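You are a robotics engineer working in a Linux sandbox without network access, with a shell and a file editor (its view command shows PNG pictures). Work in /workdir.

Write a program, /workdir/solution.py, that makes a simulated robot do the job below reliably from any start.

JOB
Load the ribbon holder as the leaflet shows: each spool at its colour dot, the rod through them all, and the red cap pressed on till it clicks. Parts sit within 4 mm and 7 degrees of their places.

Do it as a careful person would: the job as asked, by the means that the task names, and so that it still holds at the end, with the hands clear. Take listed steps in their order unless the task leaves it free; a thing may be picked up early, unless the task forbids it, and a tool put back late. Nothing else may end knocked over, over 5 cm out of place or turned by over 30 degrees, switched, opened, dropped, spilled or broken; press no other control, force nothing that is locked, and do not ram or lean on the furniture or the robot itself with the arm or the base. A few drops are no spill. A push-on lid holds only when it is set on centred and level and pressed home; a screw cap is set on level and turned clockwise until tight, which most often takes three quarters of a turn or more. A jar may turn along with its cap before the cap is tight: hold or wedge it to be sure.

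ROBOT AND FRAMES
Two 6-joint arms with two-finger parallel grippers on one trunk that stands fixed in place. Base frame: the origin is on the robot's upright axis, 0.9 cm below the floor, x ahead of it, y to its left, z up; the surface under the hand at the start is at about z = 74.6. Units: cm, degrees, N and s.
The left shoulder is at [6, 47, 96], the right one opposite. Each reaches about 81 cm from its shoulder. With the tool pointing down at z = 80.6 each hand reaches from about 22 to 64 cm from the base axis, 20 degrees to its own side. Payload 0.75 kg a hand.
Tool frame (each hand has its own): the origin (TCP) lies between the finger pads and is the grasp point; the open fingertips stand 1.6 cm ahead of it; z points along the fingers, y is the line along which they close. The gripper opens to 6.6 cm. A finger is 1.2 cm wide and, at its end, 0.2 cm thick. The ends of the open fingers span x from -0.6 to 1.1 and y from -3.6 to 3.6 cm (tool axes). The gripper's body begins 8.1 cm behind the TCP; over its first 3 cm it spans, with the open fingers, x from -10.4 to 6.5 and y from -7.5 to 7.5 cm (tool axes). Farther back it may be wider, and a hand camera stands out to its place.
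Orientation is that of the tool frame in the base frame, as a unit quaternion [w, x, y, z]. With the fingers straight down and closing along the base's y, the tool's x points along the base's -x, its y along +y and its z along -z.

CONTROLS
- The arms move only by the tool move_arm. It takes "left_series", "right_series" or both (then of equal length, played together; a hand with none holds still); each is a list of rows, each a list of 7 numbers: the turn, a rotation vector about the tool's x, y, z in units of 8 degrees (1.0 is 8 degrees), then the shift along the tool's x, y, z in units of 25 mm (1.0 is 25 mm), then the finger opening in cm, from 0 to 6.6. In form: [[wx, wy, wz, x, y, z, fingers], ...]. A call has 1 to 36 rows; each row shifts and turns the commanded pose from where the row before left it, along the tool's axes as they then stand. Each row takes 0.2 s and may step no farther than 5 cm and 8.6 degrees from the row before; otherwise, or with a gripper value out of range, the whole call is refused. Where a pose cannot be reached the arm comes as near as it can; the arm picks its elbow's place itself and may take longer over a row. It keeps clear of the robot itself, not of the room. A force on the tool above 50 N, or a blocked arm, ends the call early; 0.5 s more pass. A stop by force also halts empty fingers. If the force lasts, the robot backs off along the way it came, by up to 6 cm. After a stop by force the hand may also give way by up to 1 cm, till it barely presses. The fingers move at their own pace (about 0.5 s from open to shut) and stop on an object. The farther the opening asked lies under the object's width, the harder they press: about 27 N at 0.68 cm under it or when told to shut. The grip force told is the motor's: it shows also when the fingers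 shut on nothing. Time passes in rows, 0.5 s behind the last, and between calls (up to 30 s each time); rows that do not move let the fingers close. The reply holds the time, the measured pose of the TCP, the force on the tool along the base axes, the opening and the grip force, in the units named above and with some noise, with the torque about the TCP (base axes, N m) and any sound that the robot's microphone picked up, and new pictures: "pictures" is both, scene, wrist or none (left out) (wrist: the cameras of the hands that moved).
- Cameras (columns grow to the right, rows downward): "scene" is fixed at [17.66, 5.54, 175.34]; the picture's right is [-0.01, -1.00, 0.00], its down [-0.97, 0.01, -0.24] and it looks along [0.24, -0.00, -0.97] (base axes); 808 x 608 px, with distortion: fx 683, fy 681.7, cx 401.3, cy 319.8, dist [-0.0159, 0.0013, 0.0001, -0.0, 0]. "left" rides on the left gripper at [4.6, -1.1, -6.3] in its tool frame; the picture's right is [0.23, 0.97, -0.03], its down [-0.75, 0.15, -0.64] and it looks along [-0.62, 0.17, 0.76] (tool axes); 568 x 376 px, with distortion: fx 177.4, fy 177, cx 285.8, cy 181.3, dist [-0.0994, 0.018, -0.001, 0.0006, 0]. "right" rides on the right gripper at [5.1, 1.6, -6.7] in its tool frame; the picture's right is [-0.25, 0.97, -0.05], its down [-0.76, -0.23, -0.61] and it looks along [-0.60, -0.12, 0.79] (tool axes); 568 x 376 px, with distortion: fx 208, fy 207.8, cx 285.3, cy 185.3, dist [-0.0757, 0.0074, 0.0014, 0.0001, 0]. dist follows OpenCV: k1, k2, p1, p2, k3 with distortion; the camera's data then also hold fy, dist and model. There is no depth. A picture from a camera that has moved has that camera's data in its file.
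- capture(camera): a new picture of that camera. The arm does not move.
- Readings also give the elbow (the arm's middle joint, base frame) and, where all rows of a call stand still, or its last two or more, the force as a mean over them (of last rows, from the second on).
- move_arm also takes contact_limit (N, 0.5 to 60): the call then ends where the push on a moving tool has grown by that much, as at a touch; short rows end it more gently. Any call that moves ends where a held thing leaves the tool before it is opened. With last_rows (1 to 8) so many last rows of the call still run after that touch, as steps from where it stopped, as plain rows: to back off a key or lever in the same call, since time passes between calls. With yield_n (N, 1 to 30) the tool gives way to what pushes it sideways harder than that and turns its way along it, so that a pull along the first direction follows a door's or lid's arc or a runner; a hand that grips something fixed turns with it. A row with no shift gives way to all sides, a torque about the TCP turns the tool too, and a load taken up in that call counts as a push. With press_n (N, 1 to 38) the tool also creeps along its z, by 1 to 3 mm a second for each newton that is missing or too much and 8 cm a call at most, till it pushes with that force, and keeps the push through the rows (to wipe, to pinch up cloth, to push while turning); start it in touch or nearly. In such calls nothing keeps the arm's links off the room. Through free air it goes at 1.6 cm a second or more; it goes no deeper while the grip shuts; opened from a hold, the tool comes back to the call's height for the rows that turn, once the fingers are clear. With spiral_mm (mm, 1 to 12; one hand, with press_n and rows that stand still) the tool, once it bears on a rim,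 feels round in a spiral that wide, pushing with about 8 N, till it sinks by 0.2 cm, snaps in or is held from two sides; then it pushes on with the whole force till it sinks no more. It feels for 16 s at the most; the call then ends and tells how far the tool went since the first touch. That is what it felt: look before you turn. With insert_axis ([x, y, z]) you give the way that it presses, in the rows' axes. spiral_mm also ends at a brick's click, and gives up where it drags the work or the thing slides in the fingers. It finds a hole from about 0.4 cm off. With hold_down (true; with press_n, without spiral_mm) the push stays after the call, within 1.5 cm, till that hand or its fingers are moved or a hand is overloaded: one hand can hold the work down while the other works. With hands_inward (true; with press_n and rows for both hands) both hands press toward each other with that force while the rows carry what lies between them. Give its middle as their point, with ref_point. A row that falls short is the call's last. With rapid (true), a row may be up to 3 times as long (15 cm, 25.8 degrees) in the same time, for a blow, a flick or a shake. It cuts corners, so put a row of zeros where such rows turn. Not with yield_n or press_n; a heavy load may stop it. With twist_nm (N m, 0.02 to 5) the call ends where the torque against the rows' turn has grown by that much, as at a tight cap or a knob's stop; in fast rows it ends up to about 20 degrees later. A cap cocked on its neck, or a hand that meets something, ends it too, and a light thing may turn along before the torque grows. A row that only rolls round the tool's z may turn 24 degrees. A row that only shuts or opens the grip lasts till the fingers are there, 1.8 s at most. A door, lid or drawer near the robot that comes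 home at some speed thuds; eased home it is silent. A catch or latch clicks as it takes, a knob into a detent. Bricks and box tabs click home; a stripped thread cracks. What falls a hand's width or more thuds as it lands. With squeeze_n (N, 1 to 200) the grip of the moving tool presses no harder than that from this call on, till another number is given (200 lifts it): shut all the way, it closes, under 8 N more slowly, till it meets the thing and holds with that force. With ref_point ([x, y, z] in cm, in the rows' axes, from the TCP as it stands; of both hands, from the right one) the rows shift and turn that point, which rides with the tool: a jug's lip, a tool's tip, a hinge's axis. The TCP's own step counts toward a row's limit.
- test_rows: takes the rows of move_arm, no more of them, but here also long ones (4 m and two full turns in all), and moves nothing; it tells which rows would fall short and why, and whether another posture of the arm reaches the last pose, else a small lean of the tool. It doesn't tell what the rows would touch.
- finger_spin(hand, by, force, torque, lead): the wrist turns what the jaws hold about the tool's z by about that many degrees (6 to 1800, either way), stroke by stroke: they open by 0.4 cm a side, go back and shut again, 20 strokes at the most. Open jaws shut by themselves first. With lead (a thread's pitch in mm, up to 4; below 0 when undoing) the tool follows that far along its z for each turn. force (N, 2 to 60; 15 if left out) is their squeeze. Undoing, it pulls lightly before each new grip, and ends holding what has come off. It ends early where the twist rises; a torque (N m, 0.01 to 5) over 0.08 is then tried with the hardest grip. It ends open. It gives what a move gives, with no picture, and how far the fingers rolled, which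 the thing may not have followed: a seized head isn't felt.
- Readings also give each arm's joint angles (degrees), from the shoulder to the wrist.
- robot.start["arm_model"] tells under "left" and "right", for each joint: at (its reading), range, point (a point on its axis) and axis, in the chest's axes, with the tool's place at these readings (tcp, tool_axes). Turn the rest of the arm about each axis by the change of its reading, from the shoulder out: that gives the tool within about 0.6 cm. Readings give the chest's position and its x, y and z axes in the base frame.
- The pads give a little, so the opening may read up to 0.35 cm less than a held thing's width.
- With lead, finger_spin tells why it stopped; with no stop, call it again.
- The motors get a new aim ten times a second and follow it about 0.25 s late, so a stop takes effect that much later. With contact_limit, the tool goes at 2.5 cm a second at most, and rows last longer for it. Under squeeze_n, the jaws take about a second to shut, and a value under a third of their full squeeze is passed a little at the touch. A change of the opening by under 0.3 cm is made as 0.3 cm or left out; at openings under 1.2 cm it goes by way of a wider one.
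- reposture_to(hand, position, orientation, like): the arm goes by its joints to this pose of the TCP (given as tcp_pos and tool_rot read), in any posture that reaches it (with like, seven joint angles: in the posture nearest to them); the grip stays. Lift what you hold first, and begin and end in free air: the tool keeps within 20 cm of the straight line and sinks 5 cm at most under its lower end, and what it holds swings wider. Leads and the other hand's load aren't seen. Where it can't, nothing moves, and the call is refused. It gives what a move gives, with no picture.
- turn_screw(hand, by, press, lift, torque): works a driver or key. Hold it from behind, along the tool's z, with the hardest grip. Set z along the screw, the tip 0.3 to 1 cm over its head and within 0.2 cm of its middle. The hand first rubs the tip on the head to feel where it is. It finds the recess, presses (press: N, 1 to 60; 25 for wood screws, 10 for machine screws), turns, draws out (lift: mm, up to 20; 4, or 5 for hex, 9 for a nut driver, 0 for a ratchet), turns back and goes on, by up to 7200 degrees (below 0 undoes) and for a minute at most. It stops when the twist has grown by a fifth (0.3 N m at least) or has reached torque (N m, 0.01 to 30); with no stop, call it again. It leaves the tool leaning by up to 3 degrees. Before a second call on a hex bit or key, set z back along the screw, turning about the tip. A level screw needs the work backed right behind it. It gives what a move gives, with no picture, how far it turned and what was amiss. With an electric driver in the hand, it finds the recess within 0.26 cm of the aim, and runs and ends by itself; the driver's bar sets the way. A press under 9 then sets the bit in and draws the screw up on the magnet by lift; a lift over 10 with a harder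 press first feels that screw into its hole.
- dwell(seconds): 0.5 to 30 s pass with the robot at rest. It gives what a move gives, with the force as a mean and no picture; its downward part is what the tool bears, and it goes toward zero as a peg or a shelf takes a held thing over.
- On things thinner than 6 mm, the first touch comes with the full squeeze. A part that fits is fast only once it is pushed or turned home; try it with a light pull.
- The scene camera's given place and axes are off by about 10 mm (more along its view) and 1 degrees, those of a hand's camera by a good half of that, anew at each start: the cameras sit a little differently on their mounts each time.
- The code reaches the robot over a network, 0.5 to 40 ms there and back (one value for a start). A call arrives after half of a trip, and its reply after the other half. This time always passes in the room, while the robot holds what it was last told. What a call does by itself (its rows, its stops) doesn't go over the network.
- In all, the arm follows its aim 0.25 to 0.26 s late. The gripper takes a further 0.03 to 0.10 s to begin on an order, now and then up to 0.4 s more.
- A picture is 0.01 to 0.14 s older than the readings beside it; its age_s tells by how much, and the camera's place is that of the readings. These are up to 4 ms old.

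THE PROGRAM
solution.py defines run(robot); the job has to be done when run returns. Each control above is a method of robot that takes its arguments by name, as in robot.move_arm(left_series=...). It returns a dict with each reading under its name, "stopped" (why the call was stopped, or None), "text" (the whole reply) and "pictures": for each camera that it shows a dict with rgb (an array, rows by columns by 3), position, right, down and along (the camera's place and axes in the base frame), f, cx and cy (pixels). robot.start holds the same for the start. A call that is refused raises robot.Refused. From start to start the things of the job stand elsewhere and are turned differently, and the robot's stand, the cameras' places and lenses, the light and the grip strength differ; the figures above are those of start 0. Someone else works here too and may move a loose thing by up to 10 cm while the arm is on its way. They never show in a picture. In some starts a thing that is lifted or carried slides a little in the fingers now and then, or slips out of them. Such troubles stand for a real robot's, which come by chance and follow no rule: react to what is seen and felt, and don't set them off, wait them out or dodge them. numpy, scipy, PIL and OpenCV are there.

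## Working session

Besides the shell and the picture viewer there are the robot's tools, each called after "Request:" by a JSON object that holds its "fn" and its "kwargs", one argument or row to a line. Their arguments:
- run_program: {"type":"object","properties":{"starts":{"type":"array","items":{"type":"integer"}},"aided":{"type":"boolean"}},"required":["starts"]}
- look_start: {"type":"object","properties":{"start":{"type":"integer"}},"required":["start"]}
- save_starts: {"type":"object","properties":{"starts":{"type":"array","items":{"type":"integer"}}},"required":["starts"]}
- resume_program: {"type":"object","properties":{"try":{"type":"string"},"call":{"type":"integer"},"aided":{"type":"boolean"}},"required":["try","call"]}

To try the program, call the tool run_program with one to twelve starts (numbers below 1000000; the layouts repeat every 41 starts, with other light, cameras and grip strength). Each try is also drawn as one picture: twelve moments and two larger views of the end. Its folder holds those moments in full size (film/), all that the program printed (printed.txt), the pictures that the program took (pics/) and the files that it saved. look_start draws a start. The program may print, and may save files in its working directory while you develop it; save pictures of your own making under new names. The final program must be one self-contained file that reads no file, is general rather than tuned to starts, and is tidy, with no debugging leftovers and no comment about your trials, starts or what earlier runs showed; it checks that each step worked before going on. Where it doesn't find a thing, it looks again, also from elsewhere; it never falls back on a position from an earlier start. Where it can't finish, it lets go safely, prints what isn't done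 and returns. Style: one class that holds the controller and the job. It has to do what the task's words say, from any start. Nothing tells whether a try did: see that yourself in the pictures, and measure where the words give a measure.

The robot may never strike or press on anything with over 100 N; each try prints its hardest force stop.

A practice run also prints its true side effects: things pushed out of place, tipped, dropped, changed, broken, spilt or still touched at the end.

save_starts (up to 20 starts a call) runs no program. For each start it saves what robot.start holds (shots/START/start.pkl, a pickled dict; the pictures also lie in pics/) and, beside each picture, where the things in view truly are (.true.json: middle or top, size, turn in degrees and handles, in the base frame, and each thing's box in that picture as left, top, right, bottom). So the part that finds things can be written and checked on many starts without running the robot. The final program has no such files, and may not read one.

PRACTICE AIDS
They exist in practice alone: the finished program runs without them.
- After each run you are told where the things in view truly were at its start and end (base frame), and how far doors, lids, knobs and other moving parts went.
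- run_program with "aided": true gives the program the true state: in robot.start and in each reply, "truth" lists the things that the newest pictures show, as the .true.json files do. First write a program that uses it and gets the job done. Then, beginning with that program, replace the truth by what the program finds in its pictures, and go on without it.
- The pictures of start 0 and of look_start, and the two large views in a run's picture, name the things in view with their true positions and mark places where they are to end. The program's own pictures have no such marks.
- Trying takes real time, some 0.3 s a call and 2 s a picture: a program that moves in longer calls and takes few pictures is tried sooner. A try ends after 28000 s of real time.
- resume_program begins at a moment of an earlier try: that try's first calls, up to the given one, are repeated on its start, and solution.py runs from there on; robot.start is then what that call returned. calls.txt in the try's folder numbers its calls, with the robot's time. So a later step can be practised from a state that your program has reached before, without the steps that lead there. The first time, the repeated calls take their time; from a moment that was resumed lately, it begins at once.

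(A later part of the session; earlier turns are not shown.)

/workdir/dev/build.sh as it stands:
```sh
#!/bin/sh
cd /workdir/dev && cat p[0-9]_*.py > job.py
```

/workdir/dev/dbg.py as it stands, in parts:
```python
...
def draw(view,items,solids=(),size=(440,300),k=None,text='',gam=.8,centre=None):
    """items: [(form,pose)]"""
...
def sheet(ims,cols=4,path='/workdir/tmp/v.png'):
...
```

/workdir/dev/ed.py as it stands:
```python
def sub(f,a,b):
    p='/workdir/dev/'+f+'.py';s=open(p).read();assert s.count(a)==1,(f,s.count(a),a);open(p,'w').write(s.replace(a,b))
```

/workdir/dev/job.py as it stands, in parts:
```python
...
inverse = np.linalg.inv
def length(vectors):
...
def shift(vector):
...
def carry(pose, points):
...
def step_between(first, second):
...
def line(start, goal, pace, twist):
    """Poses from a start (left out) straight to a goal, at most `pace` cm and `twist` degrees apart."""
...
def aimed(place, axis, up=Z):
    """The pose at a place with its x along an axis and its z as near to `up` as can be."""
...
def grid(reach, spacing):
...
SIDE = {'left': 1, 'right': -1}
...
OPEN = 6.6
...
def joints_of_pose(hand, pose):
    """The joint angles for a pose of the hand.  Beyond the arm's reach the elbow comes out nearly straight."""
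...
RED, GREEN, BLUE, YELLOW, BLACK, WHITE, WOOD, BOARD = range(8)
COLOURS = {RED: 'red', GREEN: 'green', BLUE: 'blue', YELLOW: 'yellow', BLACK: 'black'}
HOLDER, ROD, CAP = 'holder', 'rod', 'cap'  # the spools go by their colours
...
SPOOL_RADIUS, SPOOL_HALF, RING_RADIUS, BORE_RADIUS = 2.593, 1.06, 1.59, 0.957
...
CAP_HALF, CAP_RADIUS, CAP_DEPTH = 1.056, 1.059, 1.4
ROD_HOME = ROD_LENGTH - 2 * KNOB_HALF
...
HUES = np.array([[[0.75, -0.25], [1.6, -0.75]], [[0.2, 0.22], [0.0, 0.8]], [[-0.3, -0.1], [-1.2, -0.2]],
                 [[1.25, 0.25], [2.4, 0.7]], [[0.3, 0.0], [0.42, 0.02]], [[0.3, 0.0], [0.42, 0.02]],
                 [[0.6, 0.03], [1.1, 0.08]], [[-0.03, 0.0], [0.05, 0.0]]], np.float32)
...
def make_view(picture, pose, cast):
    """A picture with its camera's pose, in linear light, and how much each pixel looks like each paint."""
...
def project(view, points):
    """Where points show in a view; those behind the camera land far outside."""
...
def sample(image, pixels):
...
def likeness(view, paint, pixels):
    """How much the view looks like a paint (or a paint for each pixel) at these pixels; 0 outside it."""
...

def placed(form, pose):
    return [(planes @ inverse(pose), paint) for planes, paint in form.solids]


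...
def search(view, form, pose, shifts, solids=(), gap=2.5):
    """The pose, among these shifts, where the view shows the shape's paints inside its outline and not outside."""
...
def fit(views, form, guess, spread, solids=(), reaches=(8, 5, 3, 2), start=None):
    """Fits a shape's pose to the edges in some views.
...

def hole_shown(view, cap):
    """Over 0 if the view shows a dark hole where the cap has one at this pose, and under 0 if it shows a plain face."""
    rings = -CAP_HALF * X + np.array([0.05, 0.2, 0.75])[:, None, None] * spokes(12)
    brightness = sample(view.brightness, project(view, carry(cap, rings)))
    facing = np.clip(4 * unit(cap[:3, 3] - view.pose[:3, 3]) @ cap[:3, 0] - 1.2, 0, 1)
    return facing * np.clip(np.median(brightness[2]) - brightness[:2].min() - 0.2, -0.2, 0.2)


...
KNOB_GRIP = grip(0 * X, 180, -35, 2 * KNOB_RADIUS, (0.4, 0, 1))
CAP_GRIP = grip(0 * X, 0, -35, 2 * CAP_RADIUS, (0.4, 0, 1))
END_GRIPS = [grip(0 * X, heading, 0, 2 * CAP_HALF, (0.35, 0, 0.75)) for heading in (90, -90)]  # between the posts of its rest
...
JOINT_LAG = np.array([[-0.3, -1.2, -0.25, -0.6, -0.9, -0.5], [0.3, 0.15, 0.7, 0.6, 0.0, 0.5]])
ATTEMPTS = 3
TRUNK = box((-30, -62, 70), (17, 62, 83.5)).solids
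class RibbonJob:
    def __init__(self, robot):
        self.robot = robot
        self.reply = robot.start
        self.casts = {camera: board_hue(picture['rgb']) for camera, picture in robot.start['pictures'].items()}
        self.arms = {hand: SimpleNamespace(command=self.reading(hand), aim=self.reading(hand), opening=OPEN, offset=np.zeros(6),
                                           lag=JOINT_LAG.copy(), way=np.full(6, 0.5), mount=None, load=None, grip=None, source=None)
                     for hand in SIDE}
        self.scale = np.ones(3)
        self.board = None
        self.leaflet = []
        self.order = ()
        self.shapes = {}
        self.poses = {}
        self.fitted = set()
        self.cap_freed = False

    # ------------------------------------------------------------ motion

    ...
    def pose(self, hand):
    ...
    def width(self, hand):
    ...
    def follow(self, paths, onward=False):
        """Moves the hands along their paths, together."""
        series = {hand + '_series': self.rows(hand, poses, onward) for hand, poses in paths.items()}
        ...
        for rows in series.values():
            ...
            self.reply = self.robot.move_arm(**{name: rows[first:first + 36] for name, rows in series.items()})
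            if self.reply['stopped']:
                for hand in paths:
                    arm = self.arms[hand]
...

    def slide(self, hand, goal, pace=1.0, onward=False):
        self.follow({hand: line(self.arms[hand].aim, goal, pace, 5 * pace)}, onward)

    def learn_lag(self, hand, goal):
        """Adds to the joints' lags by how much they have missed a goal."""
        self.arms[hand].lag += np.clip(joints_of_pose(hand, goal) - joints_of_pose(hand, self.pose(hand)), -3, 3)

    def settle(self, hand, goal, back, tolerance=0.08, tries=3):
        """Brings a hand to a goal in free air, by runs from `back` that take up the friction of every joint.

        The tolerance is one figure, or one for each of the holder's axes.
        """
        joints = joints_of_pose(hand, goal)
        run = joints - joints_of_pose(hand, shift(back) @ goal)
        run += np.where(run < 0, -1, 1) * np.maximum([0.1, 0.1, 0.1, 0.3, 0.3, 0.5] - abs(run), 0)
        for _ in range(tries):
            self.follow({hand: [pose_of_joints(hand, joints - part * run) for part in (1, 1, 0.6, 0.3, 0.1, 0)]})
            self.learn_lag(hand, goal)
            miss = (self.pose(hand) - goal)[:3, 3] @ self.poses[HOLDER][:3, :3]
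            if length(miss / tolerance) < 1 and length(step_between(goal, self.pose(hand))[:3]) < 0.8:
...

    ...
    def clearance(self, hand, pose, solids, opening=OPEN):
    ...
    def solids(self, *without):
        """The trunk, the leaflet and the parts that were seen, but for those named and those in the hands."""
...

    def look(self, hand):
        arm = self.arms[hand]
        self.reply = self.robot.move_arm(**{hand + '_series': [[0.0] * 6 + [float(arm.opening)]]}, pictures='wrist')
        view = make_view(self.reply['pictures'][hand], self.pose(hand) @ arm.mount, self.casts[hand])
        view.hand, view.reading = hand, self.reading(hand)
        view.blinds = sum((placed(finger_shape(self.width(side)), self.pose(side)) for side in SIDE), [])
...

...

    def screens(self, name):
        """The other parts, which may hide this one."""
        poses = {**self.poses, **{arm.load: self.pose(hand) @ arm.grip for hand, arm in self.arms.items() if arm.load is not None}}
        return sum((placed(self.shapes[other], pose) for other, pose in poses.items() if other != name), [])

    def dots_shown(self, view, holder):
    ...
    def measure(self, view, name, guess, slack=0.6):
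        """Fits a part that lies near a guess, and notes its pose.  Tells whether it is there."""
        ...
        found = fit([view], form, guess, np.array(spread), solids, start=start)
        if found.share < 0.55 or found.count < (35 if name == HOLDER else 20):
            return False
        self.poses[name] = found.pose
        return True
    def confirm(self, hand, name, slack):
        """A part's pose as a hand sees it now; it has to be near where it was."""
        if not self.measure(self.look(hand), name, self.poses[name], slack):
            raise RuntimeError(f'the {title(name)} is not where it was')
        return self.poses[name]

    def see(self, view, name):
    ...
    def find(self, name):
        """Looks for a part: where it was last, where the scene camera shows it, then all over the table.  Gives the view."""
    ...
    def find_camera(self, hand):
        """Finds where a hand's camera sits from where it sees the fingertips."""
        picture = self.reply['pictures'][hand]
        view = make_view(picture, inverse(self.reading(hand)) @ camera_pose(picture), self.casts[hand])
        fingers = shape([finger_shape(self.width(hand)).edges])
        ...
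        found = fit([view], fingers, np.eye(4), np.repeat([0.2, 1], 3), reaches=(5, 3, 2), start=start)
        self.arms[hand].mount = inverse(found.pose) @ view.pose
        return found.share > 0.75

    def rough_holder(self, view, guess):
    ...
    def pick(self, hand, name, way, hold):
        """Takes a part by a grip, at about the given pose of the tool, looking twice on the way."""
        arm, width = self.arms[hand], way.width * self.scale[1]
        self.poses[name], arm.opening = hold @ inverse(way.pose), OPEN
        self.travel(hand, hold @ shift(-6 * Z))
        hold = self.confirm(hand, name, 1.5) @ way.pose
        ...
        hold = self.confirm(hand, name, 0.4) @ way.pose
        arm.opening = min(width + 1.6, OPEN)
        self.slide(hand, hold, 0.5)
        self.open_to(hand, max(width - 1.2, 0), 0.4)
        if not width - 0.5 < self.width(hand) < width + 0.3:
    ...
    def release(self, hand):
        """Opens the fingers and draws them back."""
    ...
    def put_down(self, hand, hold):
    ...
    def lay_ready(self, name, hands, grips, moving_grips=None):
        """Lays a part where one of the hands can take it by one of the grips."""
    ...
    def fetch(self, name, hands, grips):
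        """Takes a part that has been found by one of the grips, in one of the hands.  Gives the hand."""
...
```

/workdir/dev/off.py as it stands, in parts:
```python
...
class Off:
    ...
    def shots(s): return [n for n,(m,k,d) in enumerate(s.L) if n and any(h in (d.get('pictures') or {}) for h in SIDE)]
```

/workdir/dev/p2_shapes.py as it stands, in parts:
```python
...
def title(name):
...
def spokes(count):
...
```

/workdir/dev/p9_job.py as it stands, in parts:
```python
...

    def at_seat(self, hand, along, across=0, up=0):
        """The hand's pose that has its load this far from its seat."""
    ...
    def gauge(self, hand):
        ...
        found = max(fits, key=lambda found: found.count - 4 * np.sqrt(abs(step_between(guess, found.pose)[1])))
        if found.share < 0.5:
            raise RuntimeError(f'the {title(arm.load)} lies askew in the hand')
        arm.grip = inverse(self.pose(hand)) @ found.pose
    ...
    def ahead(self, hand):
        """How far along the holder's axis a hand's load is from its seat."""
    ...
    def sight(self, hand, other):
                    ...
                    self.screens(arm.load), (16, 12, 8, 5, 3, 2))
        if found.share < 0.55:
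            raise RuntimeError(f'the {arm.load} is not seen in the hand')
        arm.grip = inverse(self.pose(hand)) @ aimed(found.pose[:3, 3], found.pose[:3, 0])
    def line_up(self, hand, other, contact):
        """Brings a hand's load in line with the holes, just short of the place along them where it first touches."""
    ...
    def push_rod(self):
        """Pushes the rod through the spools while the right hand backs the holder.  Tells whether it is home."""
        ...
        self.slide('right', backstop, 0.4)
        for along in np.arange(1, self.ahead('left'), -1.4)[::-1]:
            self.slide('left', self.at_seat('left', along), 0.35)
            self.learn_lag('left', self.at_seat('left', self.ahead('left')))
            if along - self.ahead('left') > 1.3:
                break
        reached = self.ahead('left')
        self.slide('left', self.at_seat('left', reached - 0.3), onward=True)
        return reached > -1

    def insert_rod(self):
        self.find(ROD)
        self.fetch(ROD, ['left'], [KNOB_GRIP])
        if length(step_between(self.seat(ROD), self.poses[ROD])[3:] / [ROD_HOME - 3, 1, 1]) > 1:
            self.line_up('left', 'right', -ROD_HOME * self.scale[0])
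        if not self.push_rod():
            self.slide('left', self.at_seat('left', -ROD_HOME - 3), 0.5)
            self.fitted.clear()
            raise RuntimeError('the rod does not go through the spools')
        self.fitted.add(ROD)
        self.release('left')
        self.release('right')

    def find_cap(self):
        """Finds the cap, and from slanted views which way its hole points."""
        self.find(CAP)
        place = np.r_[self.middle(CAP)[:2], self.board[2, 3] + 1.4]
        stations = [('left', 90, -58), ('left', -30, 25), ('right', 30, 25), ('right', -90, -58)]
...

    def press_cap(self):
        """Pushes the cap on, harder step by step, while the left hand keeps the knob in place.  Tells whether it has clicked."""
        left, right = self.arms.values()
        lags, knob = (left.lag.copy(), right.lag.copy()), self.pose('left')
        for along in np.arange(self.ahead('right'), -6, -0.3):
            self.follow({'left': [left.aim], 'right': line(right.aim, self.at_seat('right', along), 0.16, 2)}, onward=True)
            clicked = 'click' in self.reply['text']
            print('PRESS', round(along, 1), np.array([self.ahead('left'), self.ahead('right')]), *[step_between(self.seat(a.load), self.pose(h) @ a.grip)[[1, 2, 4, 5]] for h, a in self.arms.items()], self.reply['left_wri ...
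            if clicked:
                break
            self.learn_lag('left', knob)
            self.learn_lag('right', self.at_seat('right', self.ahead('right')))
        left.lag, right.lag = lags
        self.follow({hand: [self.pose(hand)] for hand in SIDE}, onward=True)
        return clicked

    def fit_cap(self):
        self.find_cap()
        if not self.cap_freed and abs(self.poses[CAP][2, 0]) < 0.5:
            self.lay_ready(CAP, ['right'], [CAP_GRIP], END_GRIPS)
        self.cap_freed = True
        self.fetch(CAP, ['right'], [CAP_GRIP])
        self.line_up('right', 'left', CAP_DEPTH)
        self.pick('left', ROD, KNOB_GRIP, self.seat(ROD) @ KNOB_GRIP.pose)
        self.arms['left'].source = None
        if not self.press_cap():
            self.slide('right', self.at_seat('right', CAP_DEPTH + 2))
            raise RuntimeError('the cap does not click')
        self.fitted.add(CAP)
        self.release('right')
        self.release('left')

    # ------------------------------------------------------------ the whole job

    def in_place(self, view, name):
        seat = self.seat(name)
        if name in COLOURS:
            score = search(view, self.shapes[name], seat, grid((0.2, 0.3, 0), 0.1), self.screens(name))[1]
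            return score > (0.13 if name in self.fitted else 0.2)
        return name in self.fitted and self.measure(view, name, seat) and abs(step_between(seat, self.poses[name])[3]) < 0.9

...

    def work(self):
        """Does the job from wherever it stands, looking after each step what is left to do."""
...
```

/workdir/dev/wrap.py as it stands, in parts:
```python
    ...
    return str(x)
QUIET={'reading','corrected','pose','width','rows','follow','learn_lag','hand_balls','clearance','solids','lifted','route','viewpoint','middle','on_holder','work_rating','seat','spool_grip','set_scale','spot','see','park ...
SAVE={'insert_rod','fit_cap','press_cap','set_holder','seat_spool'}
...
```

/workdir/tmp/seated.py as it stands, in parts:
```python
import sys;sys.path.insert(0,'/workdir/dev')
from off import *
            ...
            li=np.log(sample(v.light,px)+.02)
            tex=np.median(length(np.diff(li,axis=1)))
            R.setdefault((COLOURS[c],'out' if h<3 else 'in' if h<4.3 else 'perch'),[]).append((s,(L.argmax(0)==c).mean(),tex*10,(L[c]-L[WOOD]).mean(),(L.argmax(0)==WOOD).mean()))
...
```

View /workdir/tmp/v.png

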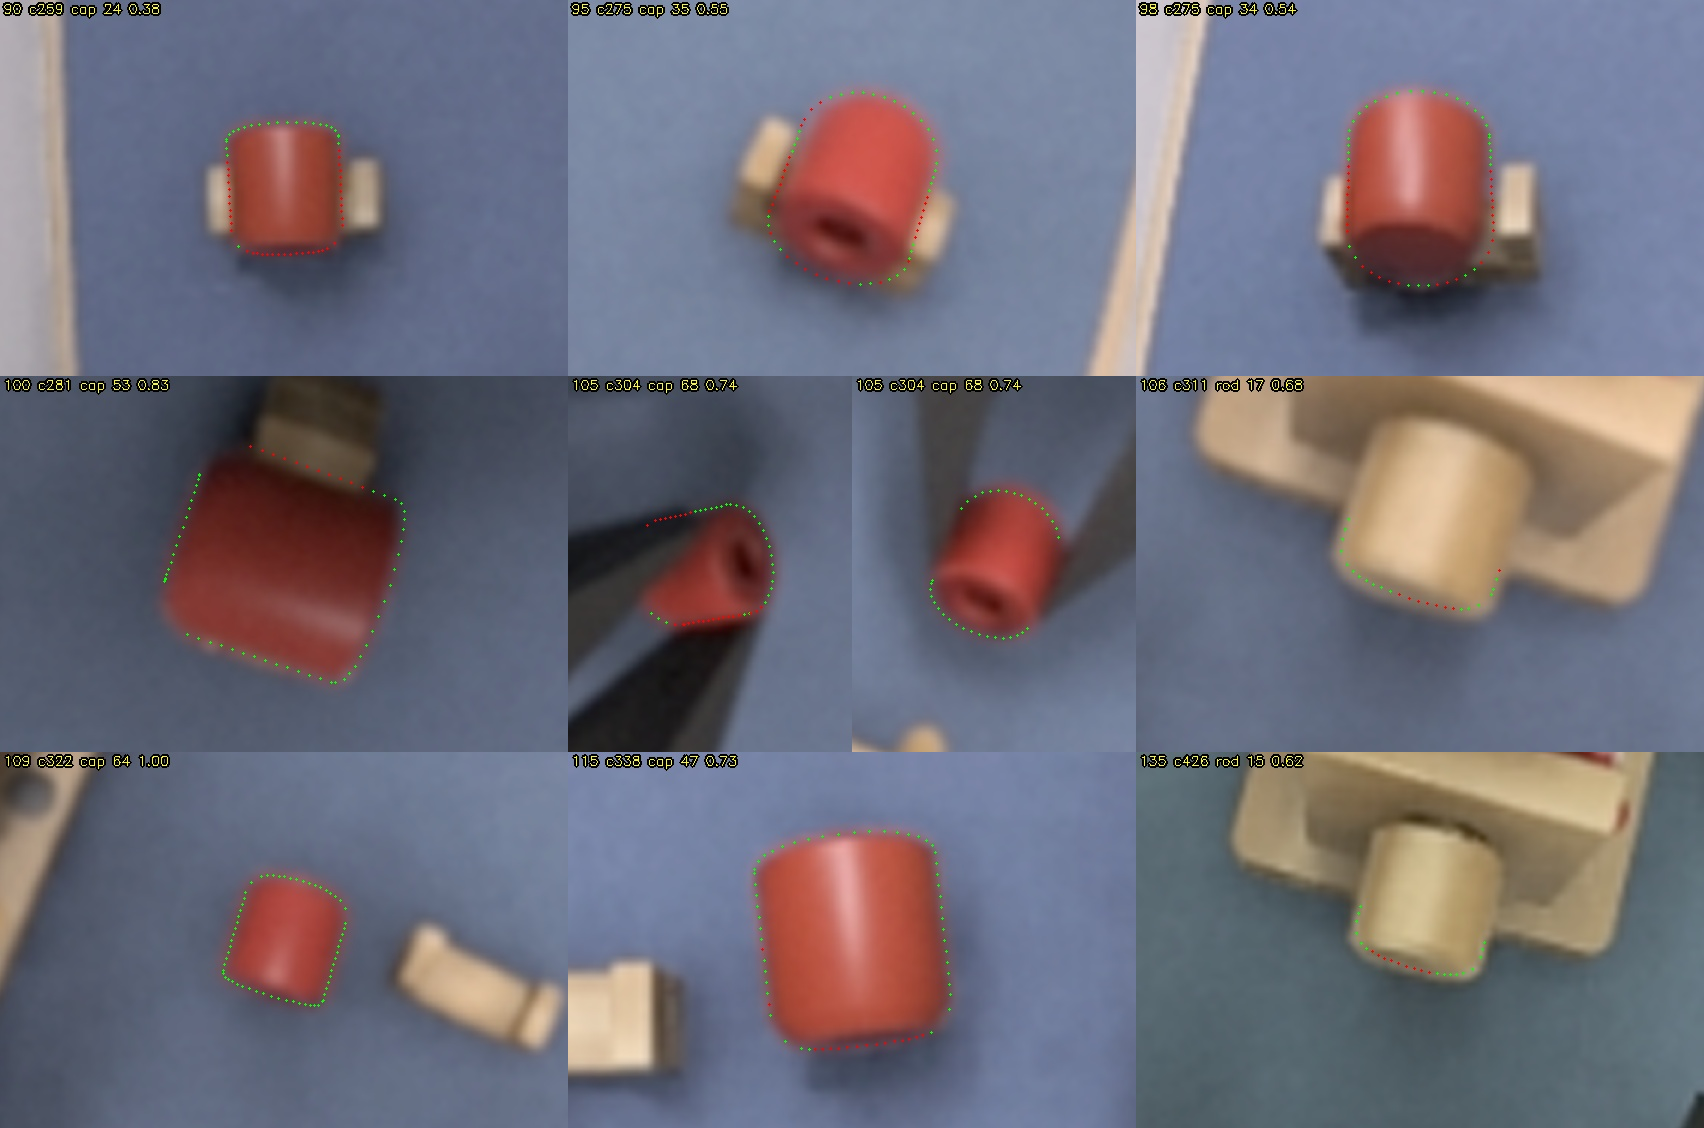

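```bash
cd /workdir && cat > tmp/e1.py <<'E'
import sys;sys.path.insert(0,'/workdir/dev')
from ed import sub
# motion
sub('p5_ctrl',"        self.cap_freed = False\n","        self.cap_freed = False\n        self.clicked = False\n")
sub('p5_ctrl',"""            if self.reply['stopped']:
""","""            self.clicked |= any(sound in str(self.reply.get('heard')) for sound in ('snap', 'click'))
            if self.reply['stopped']:
""")
sub('p5_ctrl',"""    def slide(self, hand, goal, pace=1.0, onward=False):
        self.follow({hand: line(self.arms[hand].aim, goal, pace, 5 * pace)}, onward)

    def learn_lag(self, hand, goal):
        \"\"\"Adds to the joints' lags by how much they have missed a goal.\"\"\"
        self.arms[hand].lag += np.clip(joints_of_pose(hand, goal) - joints_of_pose(hand, self.pose(hand)), -3, 3)
""","""    def slide(self, hand, goal, pace=1.0, onward=False):
        self.follow({hand: line(self.arms[hand].aim, goal, pace, 5 * pace)}, onward)

    def learn_lag(self, hand, goal, most=2):
        \"\"\"Adds to the joints' lags by how much they have missed a goal.\"\"\"
        miss = joints_of_pose(hand, goal) - joints_of_pose(hand, self.pose(hand))
        self.arms[hand].lag = np.clip(self.arms[hand].lag + miss, JOINT_LAG - most, JOINT_LAG + most)

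    def relax(self, *hands):
        \"\"\"Ends the push of these hands where they stand.\"\"\"
        for hand in hands:
            self.arms[hand].lag, self.arms[hand].way = JOINT_LAG.copy(), np.full(6, 0.5)
        self.follow({hand: [self.pose(hand)] for hand in hands}, onward=True)

    def check_free(self, hand, slack):
        if length((self.pose(hand) - self.arms[hand].aim)[:3, 3]) > slack:
            self.relax(hand)
            raise RuntimeError(f'something is in the way of the {hand} hand')
""")
sub('p5_ctrl',"""for part in (1, 1, 0.6, 0.3, 0.1, 0)]})
""","""for part in (1, 1, 0.6, 0.3, 0.1, 0)]})
            self.check_free(hand, 1.5)
""")
sub('p5_ctrl',"ATTEMPTS = 3","ATTEMPTS = 5")
# looking
sub('p6_look',"""    def look(self, hand):
        arm = self.arms[hand]
        self.reply = self.robot.move_arm(**{hand + '_series': [[0.0] * 6 + [float(arm.opening)]]}, pictures='wrist')
        view = make_view(self.reply['pictures'][hand], self.pose(hand) @ arm.mount, self.casts[hand])
""","""    def picture(self, hand):
        self.reply = self.robot.move_arm(**{hand + '_series': [[0.0] * 6 + [float(self.arms[hand].opening)]]}, pictures='wrist')
        return self.reply['pictures'][hand]

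    def look(self, hand):
        view = make_view(self.picture(hand), self.pose(hand) @ self.arms[hand].mount, self.casts[hand])
""")
sub('p6_look',"""        if found.share < 0.55 or found.count < (35 if name == HOLDER else 20):
            return False
""","""        plain = name == CAP and coloured(view, carry(found.pose, grid((0.5, 0.5, 0.5), 0.25)), RED) > 0.6
        if found.share < (0.25 if plain else 0.55) or found.count < {HOLDER: 35, CAP: 14, ROD: 12}.get(name, 20):
            return False
""")
sub('p6_look',"""        \"\"\"A part's pose as a hand sees it now; it has to be near where it was.\"\"\"
        if not self.measure(self.look(hand), name, self.poses[name], slack):
            raise RuntimeError(f'the {title(name)} is not where it was')
        return self.poses[name]
""","""        \"\"\"A part's pose as a hand sees it now; it has to be near where it was.  What hangs in the holder goes with it.\"\"\"
        guide = HOLDER if self.threaded(name) else name
        relative = inverse(self.poses[guide]) @ self.poses[name]
        if not self.measure(self.look(hand), guide, self.poses[guide], slack):
            raise RuntimeError(f'the {title(guide)} is not where it was')
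        self.poses[name] = self.poses[guide] @ relative
        return self.poses[name]
""")
sub('p6_look',"""    def screens(self, name):
        \"\"\"The other parts, which may hide this one.\"\"\"
        poses = {**self.poses, **{arm.load: self.pose(hand) @ arm.grip for hand, arm in self.arms.items() if arm.load is not None}}
        return sum((placed(self.shapes[other], pose) for other, pose in poses.items() if other != name), [])
""","""    def whereabouts(self):
        \"\"\"The poses of the parts, with those in the hands where the hands have them.\"\"\"
        return {**self.poses, **{arm.load: self.pose(hand) @ arm.grip for hand, arm in self.arms.items() if arm.load is not None}}

    def screens(self, name):
        \"\"\"The other parts, which may hide this one.\"\"\"
        return sum((placed(self.shapes[other], pose) for other, pose in self.whereabouts().items() if other != name), [])
""")
sub('p3_vision',"""def placed(form, pose):""","""def coloured(view, points, paint):
    \"\"\"The share of some points that show this paint rather than any other.\"\"\"
    return np.mean(likeness(view, np.arange(len(HUES))[:, None], project(view, points)).argmax(0) == paint)


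def placed(form, pose):""")
sub('p4_spot',"""def hole_shown(view, cap):""","""def checks_shown(view, spool):
    \"\"\"How strongly a view shows the ribbon's checks where a spool at this pose has them.\"\"\"
    facing = aimed(spool[:3, 3], spool[:3, 0], view.pose[:3, 3] - spool[:3, 3])
    band = carry(facing, SPOOL_RADIUS * spokes(120)[18:42] + grid((0.6, 0, 0), 0.1)[:, None])
    changes = length(np.diff(np.log(sample(view.light, project(view, band)) + 0.02), axis=1))
    return np.percentile(np.median(changes, 1), 25)


def hole_shown(view, cap):""")
# calibration
sub('p7_calib',"""        picture = self.reply['pictures'][hand]
""","""        picture = self.picture(hand)
""")
sub('p7_calib',"""        self.arms[hand].mount = inverse(found.pose) @ view.pose
        return found.share > 0.75
""","""        if self.arms[hand].mount is None or found.share > 0.85:
            self.arms[hand].mount = inverse(found.pose) @ view.pose
""")
# gripping
sub('p8_grip',"""        self.poses[name], arm.opening = hold @ inverse(way.pose), OPEN
""","""        self.poses[name], narrow = hold @ inverse(way.pose), min(width + 1.6, OPEN)
        arm.opening = OPEN if self.clearance(hand, hold @ shift(-3 * Z), self.solids(name)) > 0.4 else narrow
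""")
sub('p8_grip',"""        arm.opening = min(width + 1.6, OPEN)
        self.slide(hand, hold, 0.5)
""","""        arm.opening = narrow
        for back in (1.5, 0):
            self.slide(hand, hold @ shift(-back * Z), 0.5)
            self.check_free(hand, 0.9)
""")
# job
sub('p9_job',"""    def at_seat(self, hand""","""    def threaded(self, name):
        \"\"\"Tells whether this is the rod with its tip in the holder, or the cap on the rod.\"\"\"
        if name not in (ROD, CAP):
            return False
        step = step_between(self.seat(name), self.whereabouts()[name])
        return abs(step[3]) < {ROD: ROD_HOME, CAP: CAP_DEPTH}[name] * self.scale[0] and length(step[4:]) < 1.2

    def at_seat(self, hand""")
s=open('/workdir/dev/p9_job.py').read()
a=s.index("        for along in np.arange(1, self.ahead('left'), -1.4)");b=s.index("    def find_cap(self):")
s=s[:a]+'''        for along in np.arange(1, self.ahead('left'), -1.4)[::-1]:
            self.slide('left', self.at_seat('left', along), 0.35)
            self.learn_lag('left', self.at_seat('left', self.ahead('left')))
            if along - self.ahead('left') > 1.3:
                break
        self.relax('left')
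        return self.ahead('left') > -1

    def insert_rod(self):
        self.find(ROD)
        self.fetch(ROD, ['left'], [KNOB_GRIP])
        if not self.threaded(ROD):
            self.line_up('left', 'right', -ROD_HOME * self.scale[0])
        if not self.push_rod():
            self.slide('left', self.at_seat('left', -ROD_HOME - 3), 0.5)
            self.fitted.clear()
            raise RuntimeError('the rod does not go through the spools')
        self.fitted.add(ROD)
        self.release('left')
        self.release('right')

'''+s[b:]
a=s.index("    def press_cap(self):");b=s.index("    def work(self):")
s=s[:a]+'''    def press_cap(self):
        """Pushes the cap on, harder step by step, while the left hand keeps the knob in place.  Tells whether it has clicked."""
        self.clicked, knob = False, self.pose('left')
        for along in np.arange(self.ahead('right'), -8, -0.3):
            self.follow({'left': [knob], 'right': line(self.arms['right'].aim, self.at_seat('right', along), 0.16, 2)}, onward=True)
            print('PRESS', round(along, 1), np.array([self.ahead('left'), self.ahead('right')]), *[step_between(self.seat(a.load), self.pose(h) @ a.grip)[[1, 2, 4, 5]] for h, a in self.arms.items()], self.reply['left_wrist_force'], self.reply['right_wrist_force'])
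            entered = self.ahead('right') - self.ahead('left') < 0.7 * CAP_DEPTH
            if self.clicked or self.ahead('right') - along > (5 if entered else 2.5):
                break
            self.learn_lag('left', knob, 12)
            self.learn_lag('right', self.at_seat('right', self.ahead('right')), 12)
        self.relax(*SIDE)
        return self.clicked

    def fit_cap(self):
        self.find(CAP)
        if self.threaded(CAP):
            self.pick('right', CAP, CAP_GRIP, self.on_axis(CAP) @ CAP_GRIP.pose)
        else:
            self.study_cap()
            if not self.cap_freed and abs(self.poses[CAP][2, 0]) < 0.5:
                self.lay_ready(CAP, ['right'], [CAP_GRIP], END_GRIPS)
            self.cap_freed = True
            self.fetch(CAP, ['right'], [CAP_GRIP])
            self.line_up('right', 'left', CAP_DEPTH)
        self.pick('left', ROD, KNOB_GRIP, self.on_axis(ROD) @ KNOB_GRIP.pose)
        if not self.press_cap():
            self.slide('right', self.at_seat('right', CAP_DEPTH + 2))
            raise RuntimeError('the cap does not click')
        self.fitted.add(CAP)
        self.release('right')
        self.release('left')

    # ------------------------------------------------------------ the whole job

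    def in_place(self, view, name):
        seat = self.seat(name)
        if name in COLOURS:
            score = search(view, self.shapes[name], seat, grid((0.2, 0.3, 0), 0.1), self.screens(name))[1]
            return score > (0.13 if name in self.fitted else 0.2) and checks_shown(view, seat) > 0.17
        return name in self.fitted and self.measure(view, name, seat) and abs(step_between(seat, self.poses[name])[3]) < 0.9

    def missing(self):
        """Looks at the holder.  Gives the parts that are not in their places, in the order in which they go in."""
        view = self.find(HOLDER)
        names = [*(self.order[slot] for slot in (0, 4, 2, 1, 3)), ROD, CAP]
        self.poses.update({name: self.seat(name) for name in self.fitted})
        if not self.in_place(view, CAP):
            self.fitted.discard(CAP)
            if not self.in_place(view, ROD):
                self.fitted = {colour for colour in COLOURS if self.in_place(view, colour)}
        return [name for name in names if name not in self.fitted]

    def let_go(self):
        """Opens the hands, after putting back what they still hold if the holder doesn't bear it."""
        for hand, arm in self.arms.items():
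            if arm.opening < OPEN and (arm.load is None or self.threaded(arm.load) or self.width(hand) < arm.opening + 0.4):
                self.release(hand)
        for hand, arm in self.arms.items():
            if arm.load is not None:
                self.put_down(hand, arm.source)

'''+s[b:]
s=s.replace('''    def find_cap(self):
        """Finds the cap, and from slanted views which way its hole points."""
        self.find(CAP)
''','''    def study_cap(self):
        """Finds out from slanted views which way the cap's hole points."""
''')
s=s.replace('''    def threaded(self, name):''','''    def on_axis(self, name):
        """The pose in line with the holder's holes that is nearest to a part's."""
        return self.seat(name) @ shift(step_between(self.seat(name), self.poses[name])[3] * X)

    def threaded(self, name):''')
s=s.replace("        if found.share < 0.55:\n            raise RuntimeError(f'the {arm.load} is not","        if found.share < 0.5:\n            raise RuntimeError(f'the {arm.load} is not")
open('/workdir/dev/p9_job.py','w').write(s)
sub('wrap',"'in_place','let_go'}","'let_go','picture','whereabouts','threaded','on_axis','check_free','in_place'}")
E
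python3 tmp/e1.py && sh dev/build.sh && sed -i 's/tex=np.median(length(np.diff(li,axis=1)))/tex=checks_shown(v,J.seat(c))/' tmp/seated.py && OMP_NUM_THREADS=1 python3 tmp/seated.py runs/007_start{13,14,19,27,7} runs/008_start{7,14,19,27}
cat > tmp/t.py <<'E'
import sys;sys.path.insert(0,'dev')
from off import *
ims=[]
for run,ns in(('008_start27',(311,355,396,397,398,399)),('008_start19',(385,426))):
    O=Off(run);J=O.J
    for a in J.arms.values(): a.load=None
    for n in ns:
        if n not in O.shots(): continue
        v=O.view(n);g=J.poses[HOLDER];f=fit([v],J.shapes[HOLDER],g,np.array([.5,.5,5,1,1,.3]),J.screens(HOLDER));print(run,n,f.count,f.share,step_between(g,f.pose))
        ims.append(draw(v,[(J.shapes[HOLDER],f.pose),(J.shapes[ROD],f.pose@inverse(g)@J.seat(ROD))],J.screens(HOLDER)))
sheet(ims,3)
E
OMP_NUM_THREADS=1 python3 tmp/t.py
```

```text
('black', 'in') 36 min [ 0.35  0.15  4.05 -0.07  0.  ] max [0.58 0.23 6.58 0.01 0.  ]
('black', 'out') 41 min [ 0.03  0.    0.27 -0.67  0.02] max [0.2  0.23 1.98 0.07 1.  ]
('blue', 'in') 44 min [ 0.05  0.06  0.88 -0.13  0.  ] max [0.57 0.23 4.64 0.18 0.2 ]
('blue', 'out') 33 min [ 0.    0.    0.65 -0.77  0.99] max [ 0.04  0.    1.02 -0.66  1.  ]
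('green', 'in') 34 min [0.27 0.41 2.64 0.17 0.  ] max [0.5  0.57 4.24 0.31 0.  ]
('green', 'out') 37 min [-0.02  0.    0.52 -0.73  0.86] max [ 0.05  0.    1.32 -0.46  1.  ]
('green', 'perch') 6 min [ 0.03  0.31  0.71 -0.11  0.  ] max [0.12 0.83 2.27 0.41 0.37]
('red', 'in') 45 min [ 0.14  0.38  2.93 -0.01  0.1 ] max [0.53 0.6  4.7  0.19 0.43]
('red', 'out') 31 min [ 0.01  0.    0.34 -0.63  0.95] max [ 0.08  0.    0.83 -0.34  1.  ]
('red', 'perch') 1 min [0.38 0.81 0.9  0.44 0.1 ] max [0.38 0.81 0.9  0.44 0.1 ]
('yellow', 'in') 45 min [ 0.24  0.06  2.21 -0.41  0.7 ] max [ 0.66  0.15  3.24 -0.28  0.87]
('yellow', 'out') 31 min [ 0.01  0.    0.49 -0.7   0.48] max [ 0.06  0.    1.26 -0.32  1.  ]
('yellow', 'perch') 1 min [ 0.14  0.23  2.15 -0.25  0.69] max [ 0.14  0.23  2.15 -0.25  0.69]
008_start27 311 100 0.7936507936507936 [ 0.18 -0.19 -0.19  0.17 -0.05  0.14]
008_start27 355 96 0.7741935483870968 [ 0.09 -0.2  -0.1  -0.01 -0.07  0.14]
008_start27 398 83 0.7904761904761904 [-0.08 -0.29 -0.16  0.09 -0.07  0.13]
008_start19 385 104 0.7482014388489209 [ 0.1  -0.08 -0.52  0.37 -0.14  0.04]
008_start19 426 106 0.7737226277372263 [ 0.04 -0.07 -0.31  0.4  -0.1   0.04]
```

```bash
cd /workdir && cat > tmp/e1.py <<'E'
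import sys;sys.path.insert(0,'/workdir/dev')
from ed import sub
sub('p9_job',"""            entered = self.ahead('right') - self.ahead('left') < 0.7 * CAP_DEPTH
""","""            entered = self.ahead('right') < CAP_DEPTH / 2
""")
sub('p9_job',"""        self.pick('left', ROD, KNOB_GRIP, self.on_axis(ROD) @ KNOB_GRIP.pose)
""","""        sighted = self.poses[HOLDER]
        self.pick('left', ROD, KNOB_GRIP, self.on_axis(ROD) @ KNOB_GRIP.pose)
        self.poses[HOLDER] = sighted
""")
E
python3 tmp/e1.py && sh dev/build.sh && python3 -c "
import sys;sys.path.insert(0,'dev');import job" && python3 -m pyflakes dev/job.py; cat solution.py; df -h /workdir | tail -1; du -sh runs
```

```text
import sys; sys.path.insert(0,'/workdir/dev')
import wrap
def run(robot):
    wrap.go(robot)
/dev/vda        252G  3.0G   79G   4% /
1.3G	runs
python3.13: No module named pyflakes
```

Request:
{"fn": "run_program", "kwargs": {
  "starts": [0,7,13,14,19,27],
  "aided": true
}}

```text
start 0: the program ran to its end; ended at 910 s after 449 calls; force stops 0; side effects: none; picture: runs/009_start0/film.png
truly, at the start (base frame, cm): ribbon holder middle [44.4, -7.3, 78.1], turned 96.0 degrees; red ribbon spool middle [48.5, 13.0, 76.2], turned -33.0 degrees; green ribbon spool middle [51.3, 31.9, 76.2], turned -140.0 degrees; blue ribbon spool middle [49.4, -28.1, 76.2], turned -121.0 degrees; yellow ribbon spool middle [60.9, -23.0, 76.2], turned -37.0 degrees; black ribbon spool middle [35.4, -29.8, 76.2], turned 111.0 degrees; ribbon rod middle [36.1, 15.0, 77.2], turned 4.0 degrees; rod end cap middle [37.3, -9.5, 76.8], turned 4.0 degrees; blue project board middle [47.0, -0.8, 75.9], turned -86.0 degrees
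truly, at the end (base frame, cm): ribbon holder middle [43.3, -0.2, 78.1], turned -88.0 degrees; red ribbon spool middle [43.2, 4.6, 79.0], turned -178.0 degrees; green ribbon spool middle [43.2, 2.1, 79.0], turned 2.0 degrees; blue ribbon spool middle [43.3, -0.2, 79.0], turned -178.0 degrees; yellow ribbon spool middle [43.4, -2.5, 79.0], turned -178.0 degrees; black ribbon spool middle [43.4, -5.0, 79.0], turned 2.0 degrees; ribbon rod middle [43.3, 0.1, 79.0], turned 2.0 degrees; rod end cap middle [43.5, -8.1, 79.0], turned 2.0 degrees
Trouble: a move was stopped (stopped in row 4 (right hand): the held thing left the tool; the commanded pose is now the measured o
Trouble: the red spool does not go into its slot.
The holder is loaded.
calls 449 real 922 cpu 29 sim 909.6

start 7: the program ran to its end; ended at 784 s after 363 calls; force stops 0; side effects: none; picture: runs/009_start7/film.png
truly, at the start (base frame, cm): ribbon holder middle [43.1, -3.5, 81.1], turned 135.0 degrees; red ribbon spool middle [46.7, 28.2, 79.3], turned -12.0 degrees; black ribbon spool middle [49.1, 21.9, 79.3], turned 25.0 degrees; blue ribbon spool middle [34.9, -23.8, 79.3], turned 65.0 degrees; green ribbon spool middle [54.0, -22.6, 79.3], turned -65.0 degrees; yellow ribbon spool middle [44.7, -29.5, 79.3], turned -67.0 degrees; ribbon rod middle [33.9, 14.0, 80.3], turned -174.0 degrees; rod end cap middle [36.2, -12.2, 79.8], turned 6.0 degrees; blue project board middle [45.9, -2.5, 78.9], turned -84.0 degrees; leaflet middle [71.4, 0.3, 90.9], turned -84.0 degrees
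truly, at the end (base frame, cm): ribbon holder middle [42.9, -4.2, 81.1], turned -90.0 degrees; red ribbon spool middle [42.9, 1.0, 82.1], turned 0.0 degrees; black ribbon spool middle [42.9, -1.6, 82.1], turned -180.0 degrees; blue ribbon spool middle [42.9, -4.1, 82.1], turned 0.0 degrees; green ribbon spool middle [42.9, -6.7, 82.1], turned -180.0 degrees; yellow ribbon spool middle [42.9, -9.3, 82.1], turned -180.0 degrees; ribbon rod middle [42.9, -3.8, 82.1], turned 0.0 degrees; rod end cap middle [42.9, -12.6, 82.1], turned 0.0 degrees
The holder is loaded.
calls 363 real 719 cpu 28 sim 783.6

start 13: the program ran to its end; ended at 789 s after 351 calls; force stops 0; side effects: none; picture: runs/009_start13/film.png
truly, at the start (base frame, cm): ribbon holder middle [46.8, -1.4, 83.4], turned -84.0 degrees; red ribbon spool middle [41.8, -26.3, 81.5], turned 17.0 degrees; black ribbon spool middle [52.1, 26.4, 81.5], turned 141.0 degrees; green ribbon spool middle [55.7, 7.4, 81.5], turned 151.0 degrees; yellow ribbon spool middle [51.4, -30.9, 81.5], turned 74.0 degrees; blue ribbon spool middle [58.1, -8.5, 81.5], turned 30.0 degrees; ribbon rod middle [34.6, 16.7, 82.5], turned -179.0 degrees; rod end cap middle [34.7, -7.9, 82.1], turned 1.0 degrees; blue project board middle [45.0, 0.4, 81.2], turned -89.0 degrees; leaflet middle [72.1, 2.6, 93.2], turned -87.0 degrees
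truly, at the end (base frame, cm): ribbon holder middle [47.1, -1.3, 83.4], turned -85.0 degrees; red ribbon spool middle [46.7, 3.5, 84.3], turned 5.0 degrees; black ribbon spool middle [46.9, 1.0, 84.3], turned 5.0 degrees; green ribbon spool middle [47.1, -1.4, 84.3], turned 5.0 degrees; yellow ribbon spool middle [47.3, -3.7, 84.3], turned 5.0 degrees; blue ribbon spool middle [47.5, -6.1, 84.3], turned -175.0 degrees; ribbon rod middle [47.1, -1.0, 84.4], turned -175.0 degrees; rod end cap middle [47.8, -9.2, 84.4], turned -175.0 degrees
Trouble: the black spool is not where it was.
Trouble: the cap is not where it was.
The holder is loaded.
calls 351 real 670 cpu 28 sim 788.8

start 14: the program ran to its end; ended at 832 s after 412 calls; force stops 0; side effects: none; picture: runs/009_start14/film.png
truly, at the start (base frame, cm): ribbon holder middle [48.9, -10.4, 80.5], turned -97.0 degrees; red ribbon spool middle [61.6, 11.6, 78.5], turned -2.0 degrees; black ribbon spool middle [56.4, 21.3, 78.5], turned -1.0 degrees; blue ribbon spool middle [59.8, -40.1, 78.5], turned -1.0 degrees; green ribbon spool middle [50.5, -28.8, 78.5], turned -90.0 degrees; yellow ribbon spool middle [62.9, -31.7, 78.5], turned 125.0 degrees; ribbon rod middle [38.4, 10.0, 79.6], turned -177.0 degrees; rod end cap middle [39.2, -15.5, 79.1], turned 3.0 degrees; blue project board middle [49.8, -6.6, 78.2], turned -87.0 degrees; leaflet middle [77.4, -5.1, 90.1], turned -87.0 degrees
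truly, at the end (base frame, cm): ribbon holder middle [45.4, -3.5, 80.5], turned -88.0 degrees; red ribbon spool middle [45.3, 1.4, 81.5], turned 2.0 degrees; black ribbon spool middle [45.4, -1.0, 81.5], turned -178.0 degrees; blue ribbon spool middle [45.4, -3.5, 81.5], turned -178.0 degrees; green ribbon spool middle [45.5, -6.1, 81.5], turned -178.0 degrees; yellow ribbon spool middle [45.6, -8.5, 81.5], turned 2.0 degrees; ribbon rod middle [45.4, -3.4, 81.5], turned 2.0 degrees; rod end cap middle [45.7, -11.9, 81.5], turned 2.0 degrees
Trouble: a move was stopped (stopped in row 14 (right hand): the held thing left the tool; the commanded pose is now the measured 
Trouble: the yellow spool does not go into its slot.
The holder is loaded.
calls 412 real 821 cpu 30 sim 832.1

start 19: the program ran to its end; ended at 922 s after 422 calls; force stops 0; side effects: none; picture: runs/009_start19/film.png
truly, at the start (base frame, cm): ribbon holder middle [44.7, -15.4, 78.3], turned 64.0 degrees; red ribbon spool middle [57.6, 17.0, 76.5], turned 133.0 degrees; green ribbon spool middle [57.2, -4.3, 76.5], turned -90.0 degrees; yellow ribbon spool middle [50.3, -31.4, 76.5], turned 44.0 degrees; black ribbon spool middle [28.1, -28.9, 76.4], turned 178.0 degrees; blue ribbon spool middle [46.2, -38.4, 76.5], turned 25.0 degrees; ribbon rod middle [38.0, 6.2, 77.5], turned 174.0 degrees; rod end cap middle [35.1, -18.4, 77.0], turned 174.0 degrees; blue project board middle [46.0, -11.4, 76.2], turned -96.0 degrees; leaflet middle [73.8, -17.5, 88.2], turned -97.0 degrees
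truly, at the end (base frame, cm): ribbon holder middle [43.4, -3.1, 78.3], turned -91.0 degrees; red ribbon spool middle [43.5, 1.7, 79.3], turned 179.0 degrees; green ribbon spool middle [43.4, -0.7, 79.3], turned 179.0 degrees; yellow ribbon spool middle [43.4, -3.1, 79.3], turned -1.0 degrees; black ribbon spool middle [43.3, -5.6, 79.3], turned -1.0 degrees; blue ribbon spool middle [43.3, -8.0, 79.3], turned 179.0 degrees; ribbon rod middle [43.4, -2.8, 79.3], turned 179.0 degrees; rod end cap middle [43.2, -11.1, 79.3], turned 179.0 degrees; blue project board middle [46.0, -11.4, 76.2], turned -96.0 degrees
Trouble: the views of the holder disagree.
The holder is loaded.
calls 422 real 832 cpu 36 sim 921.5

start 27: the program ran to its end; ended at 1026 s after 378 calls; force stops 0; side effects: none; picture: runs/009_start27/film.png
truly, at the start (base frame, cm): ribbon holder middle [45.7, 1.8, 78.9], turned -91.0 degrees; red ribbon spool middle [35.6, -23.0, 77.1], turned 27.0 degrees; blue ribbon spool middle [30.7, -18.5, 77.1], turned 16.0 degrees; yellow ribbon spool middle [45.3, -15.6, 77.1], turned 55.0 degrees; black ribbon spool middle [54.5, 22.9, 77.1], turned 90.0 degrees; green ribbon spool middle [50.4, 40.5, 77.1], turned -62.0 degrees; ribbon rod middle [36.1, 25.4, 78.1], turned -5.0 degrees; rod end cap middle [33.3, 0.3, 77.6], turned -5.0 degrees; blue project board middle [44.3, 7.5, 76.8], turned -95.0 degrees
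truly, at the end (base frame, cm): ribbon holder middle [45.9, 2.0, 78.9], turned -92.0 degrees; red ribbon spool middle [46.1, 7.0, 79.8], turned 178.0 degrees; blue ribbon spool middle [46.0, 4.5, 79.8], turned -2.0 degrees; yellow ribbon spool middle [45.9, 2.0, 79.8], turned -2.0 degrees; black ribbon spool middle [45.9, -0.4, 79.8], turned 178.0 degrees; green ribbon spool middle [45.8, -2.9, 79.8], turned 178.0 degrees; ribbon rod middle [46.0, 2.2, 79.8], turned -2.0 degrees; rod end cap middle [36.2, 1.1, 77.0], turned 3.0 degrees
Trouble: the fingers did not get the cap.
Trouble: the fingers did not get the cap.
Trouble: the fingers did not get the cap.
Trouble: the fingers did not get the cap.
Trouble: the fingers did not get the cap.
Not fitted: cap.
calls 378 real 905 cpu 29 sim 1026.5
```

View /workdir/runs/009_start7/film.png

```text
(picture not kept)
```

```bash
cd /workdir && cat > tmp/ctx.sh <<'E'
#!/bin/sh
# ctx.sh run pattern before after [nth]
f=runs/$(echo $1 | sed 's/_/_start/')/log.txt; n=$(grep -n "$2" $f | sed -n "${5:-1}p" | cut -d: -f1); sed -n "$((n-$3)),$((n+$4))p" $f | sed 's/^ *//; s/  */ /g; s/ribbon //; s/\[ /[/g' | cut -c1-200
E
chmod +x tmp/ctx.sh; tmp/ctx.sh 009_27 "RAISED" 22 1; echo; grep -h PRESS runs/009_start*/log.txt | sed 's/  */ /g' | awk '{ if ($2>prev) print last; prev=$2; last=$0} END {print last}'
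```

```text
[258] open_to(left,0.83,0.40) -> 2.04
[259] put_down(left,[37.41 0.31 78.14])
~[260] rod end cap [33.4, 0.2, 77.6] -> [33.1, 0.5, 80.2] yaw -4.0 tilt 90
[259] slide(left,[33.7 0.08 81.73]) ..260 miss [-0.01 0.23 -0.34] [-0.62 1.27 -0.78] F [-1.2, -0.3, -4.0]
~[261] rod end cap [33.1, 0.5, 80.2] -> [37.0, 0.4, 79.0] yaw 0.0 tilt 90
[260] travel(left,[37.41 0.31 80.14]) ..261 miss [0.17 -0.05 0.09] [-0.06 0.34 -0.34] F [1.1, -2.4, 3.0]
~[262] rod end cap [37.0, 0.4, 79.0] -> [37.0, 0.7, 77.0] yaw -1.0 tilt 90
[261] slide(left,[37.41 0.31 77.89],0.40) ..262 miss [0.12 0.14 0.36] [-0.03 -0.07 -0.51] F [2.1, -3.9, 8.7]
[262] release(left)
~[263] rod end cap [37.0, 0.7, 77.0] -> [36.0, 0.6, 77.0] yaw 1.0 tilt 90
[262] open_to(left,3.64,0.31) -> 3.68
[263] slide(left,[37.06 0.31 82.86]) ..264 miss [-0.42 0.27 -0.56] [-0.75 1.11 -0.11] F [-0.1, 1.1, -5.2]
[264] fetch(cap,['right'],.)
[264] pick(right,cap,.,[37.08 -0.46 78. ])
[264] travel(right,[37.11 -3.9 82.92]) ..266 miss [-0.23 0.08 -0.17] [-0.13 0.08 -0.47] F [-0.4, -0.2, 3.2]
fit 123 c267 cap 39 0.61 at [36.62 0.32 77.3 ] ax -88.5/0.0 d [0. 0.01 0.97 0.12 -0.45 -0.11] err [0.62 -0.28 0.3 ] true yaw 1.0 tilt 90
[267] slide(right,[36.71 -3.16 81.58]) ..268 miss [-0.11 0.19 0.14] [0.08 0.26 -0.01] F [-5.8, -6.0, 3.4]
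[268] settle(right,[36.68 -2.3 80.35],[0.02 -0.86 1.23],0.15) ..271 miss [0.02 0.03 0.02] [-0.16 -0.02 -0.05] F [-5.5, -6.8, 2.9]
fit 124 c272 cap 42 0.66 at [36.61 0.32 77.23] ax -89.0/0.1 d [0. -0. -0.45 -0. -0. -0.07] err [0.61 -0.28 0.23] true yaw 1.0 tilt 90
[272] slide(right,[36.64 -1.44 79.05],0.50) ..273 miss [0.03 -0. 0.04] [0.06 0.03 -0.07] F [-5.1, -5.3, 3.1]
[273] slide(right,[36.63 -0.58 77.82],0.50) ..274 miss [0.08 -0.04 0.17] [0.07 -0.1 -0.3 ] F [-6.6, -9.3, 7.1]
[274] open_to(right,0.84,0.40) -> 2.55
RAISED the fingers did not get the cap in pick
Trouble: the fingers did not get the cap.


PRESS -1.2 [-0.03 -0.09] [-0.64 -0.15 0.21 0.07] [-0.07 -0.14 0.15 -0.04] [2.8, -0.1, 0.4] [-7.5, -13.0, 7.4]
PRESS -2.9 [-0.56 -0.31] [-0.4 -0.39 0.33 0.12] [-0.06 -0.47 0.35 -0.01] [-4.6, 12.4, 2.0] [-1.5, -11.2, 2.1]
PRESS -1.4 [-0.09 -0.01] [-0.33 0.26 -0.19 -0.07] [-0.15 -0.06 0.19 -0.03] [5.1, 1.9, 3.0] [-10.6, -12.7, 4.2]
PRESS -3.2 [-0.24 -0.21] [0.1 0.01 0.3 0.1 ] [-0.02 -0.39 0.35 -0.01] [-6.0, 19.0, 7.0] [-2.3, -18.3, 4.5]
PRESS -2.6 [-0.33 -0.28] [-0.08 -0.52 0.16 0.04] [-0.1 0.17 0.08 -0.02] [-2.5, 10.8, 4.8] [-7.7, -15.8, 3.3]
```

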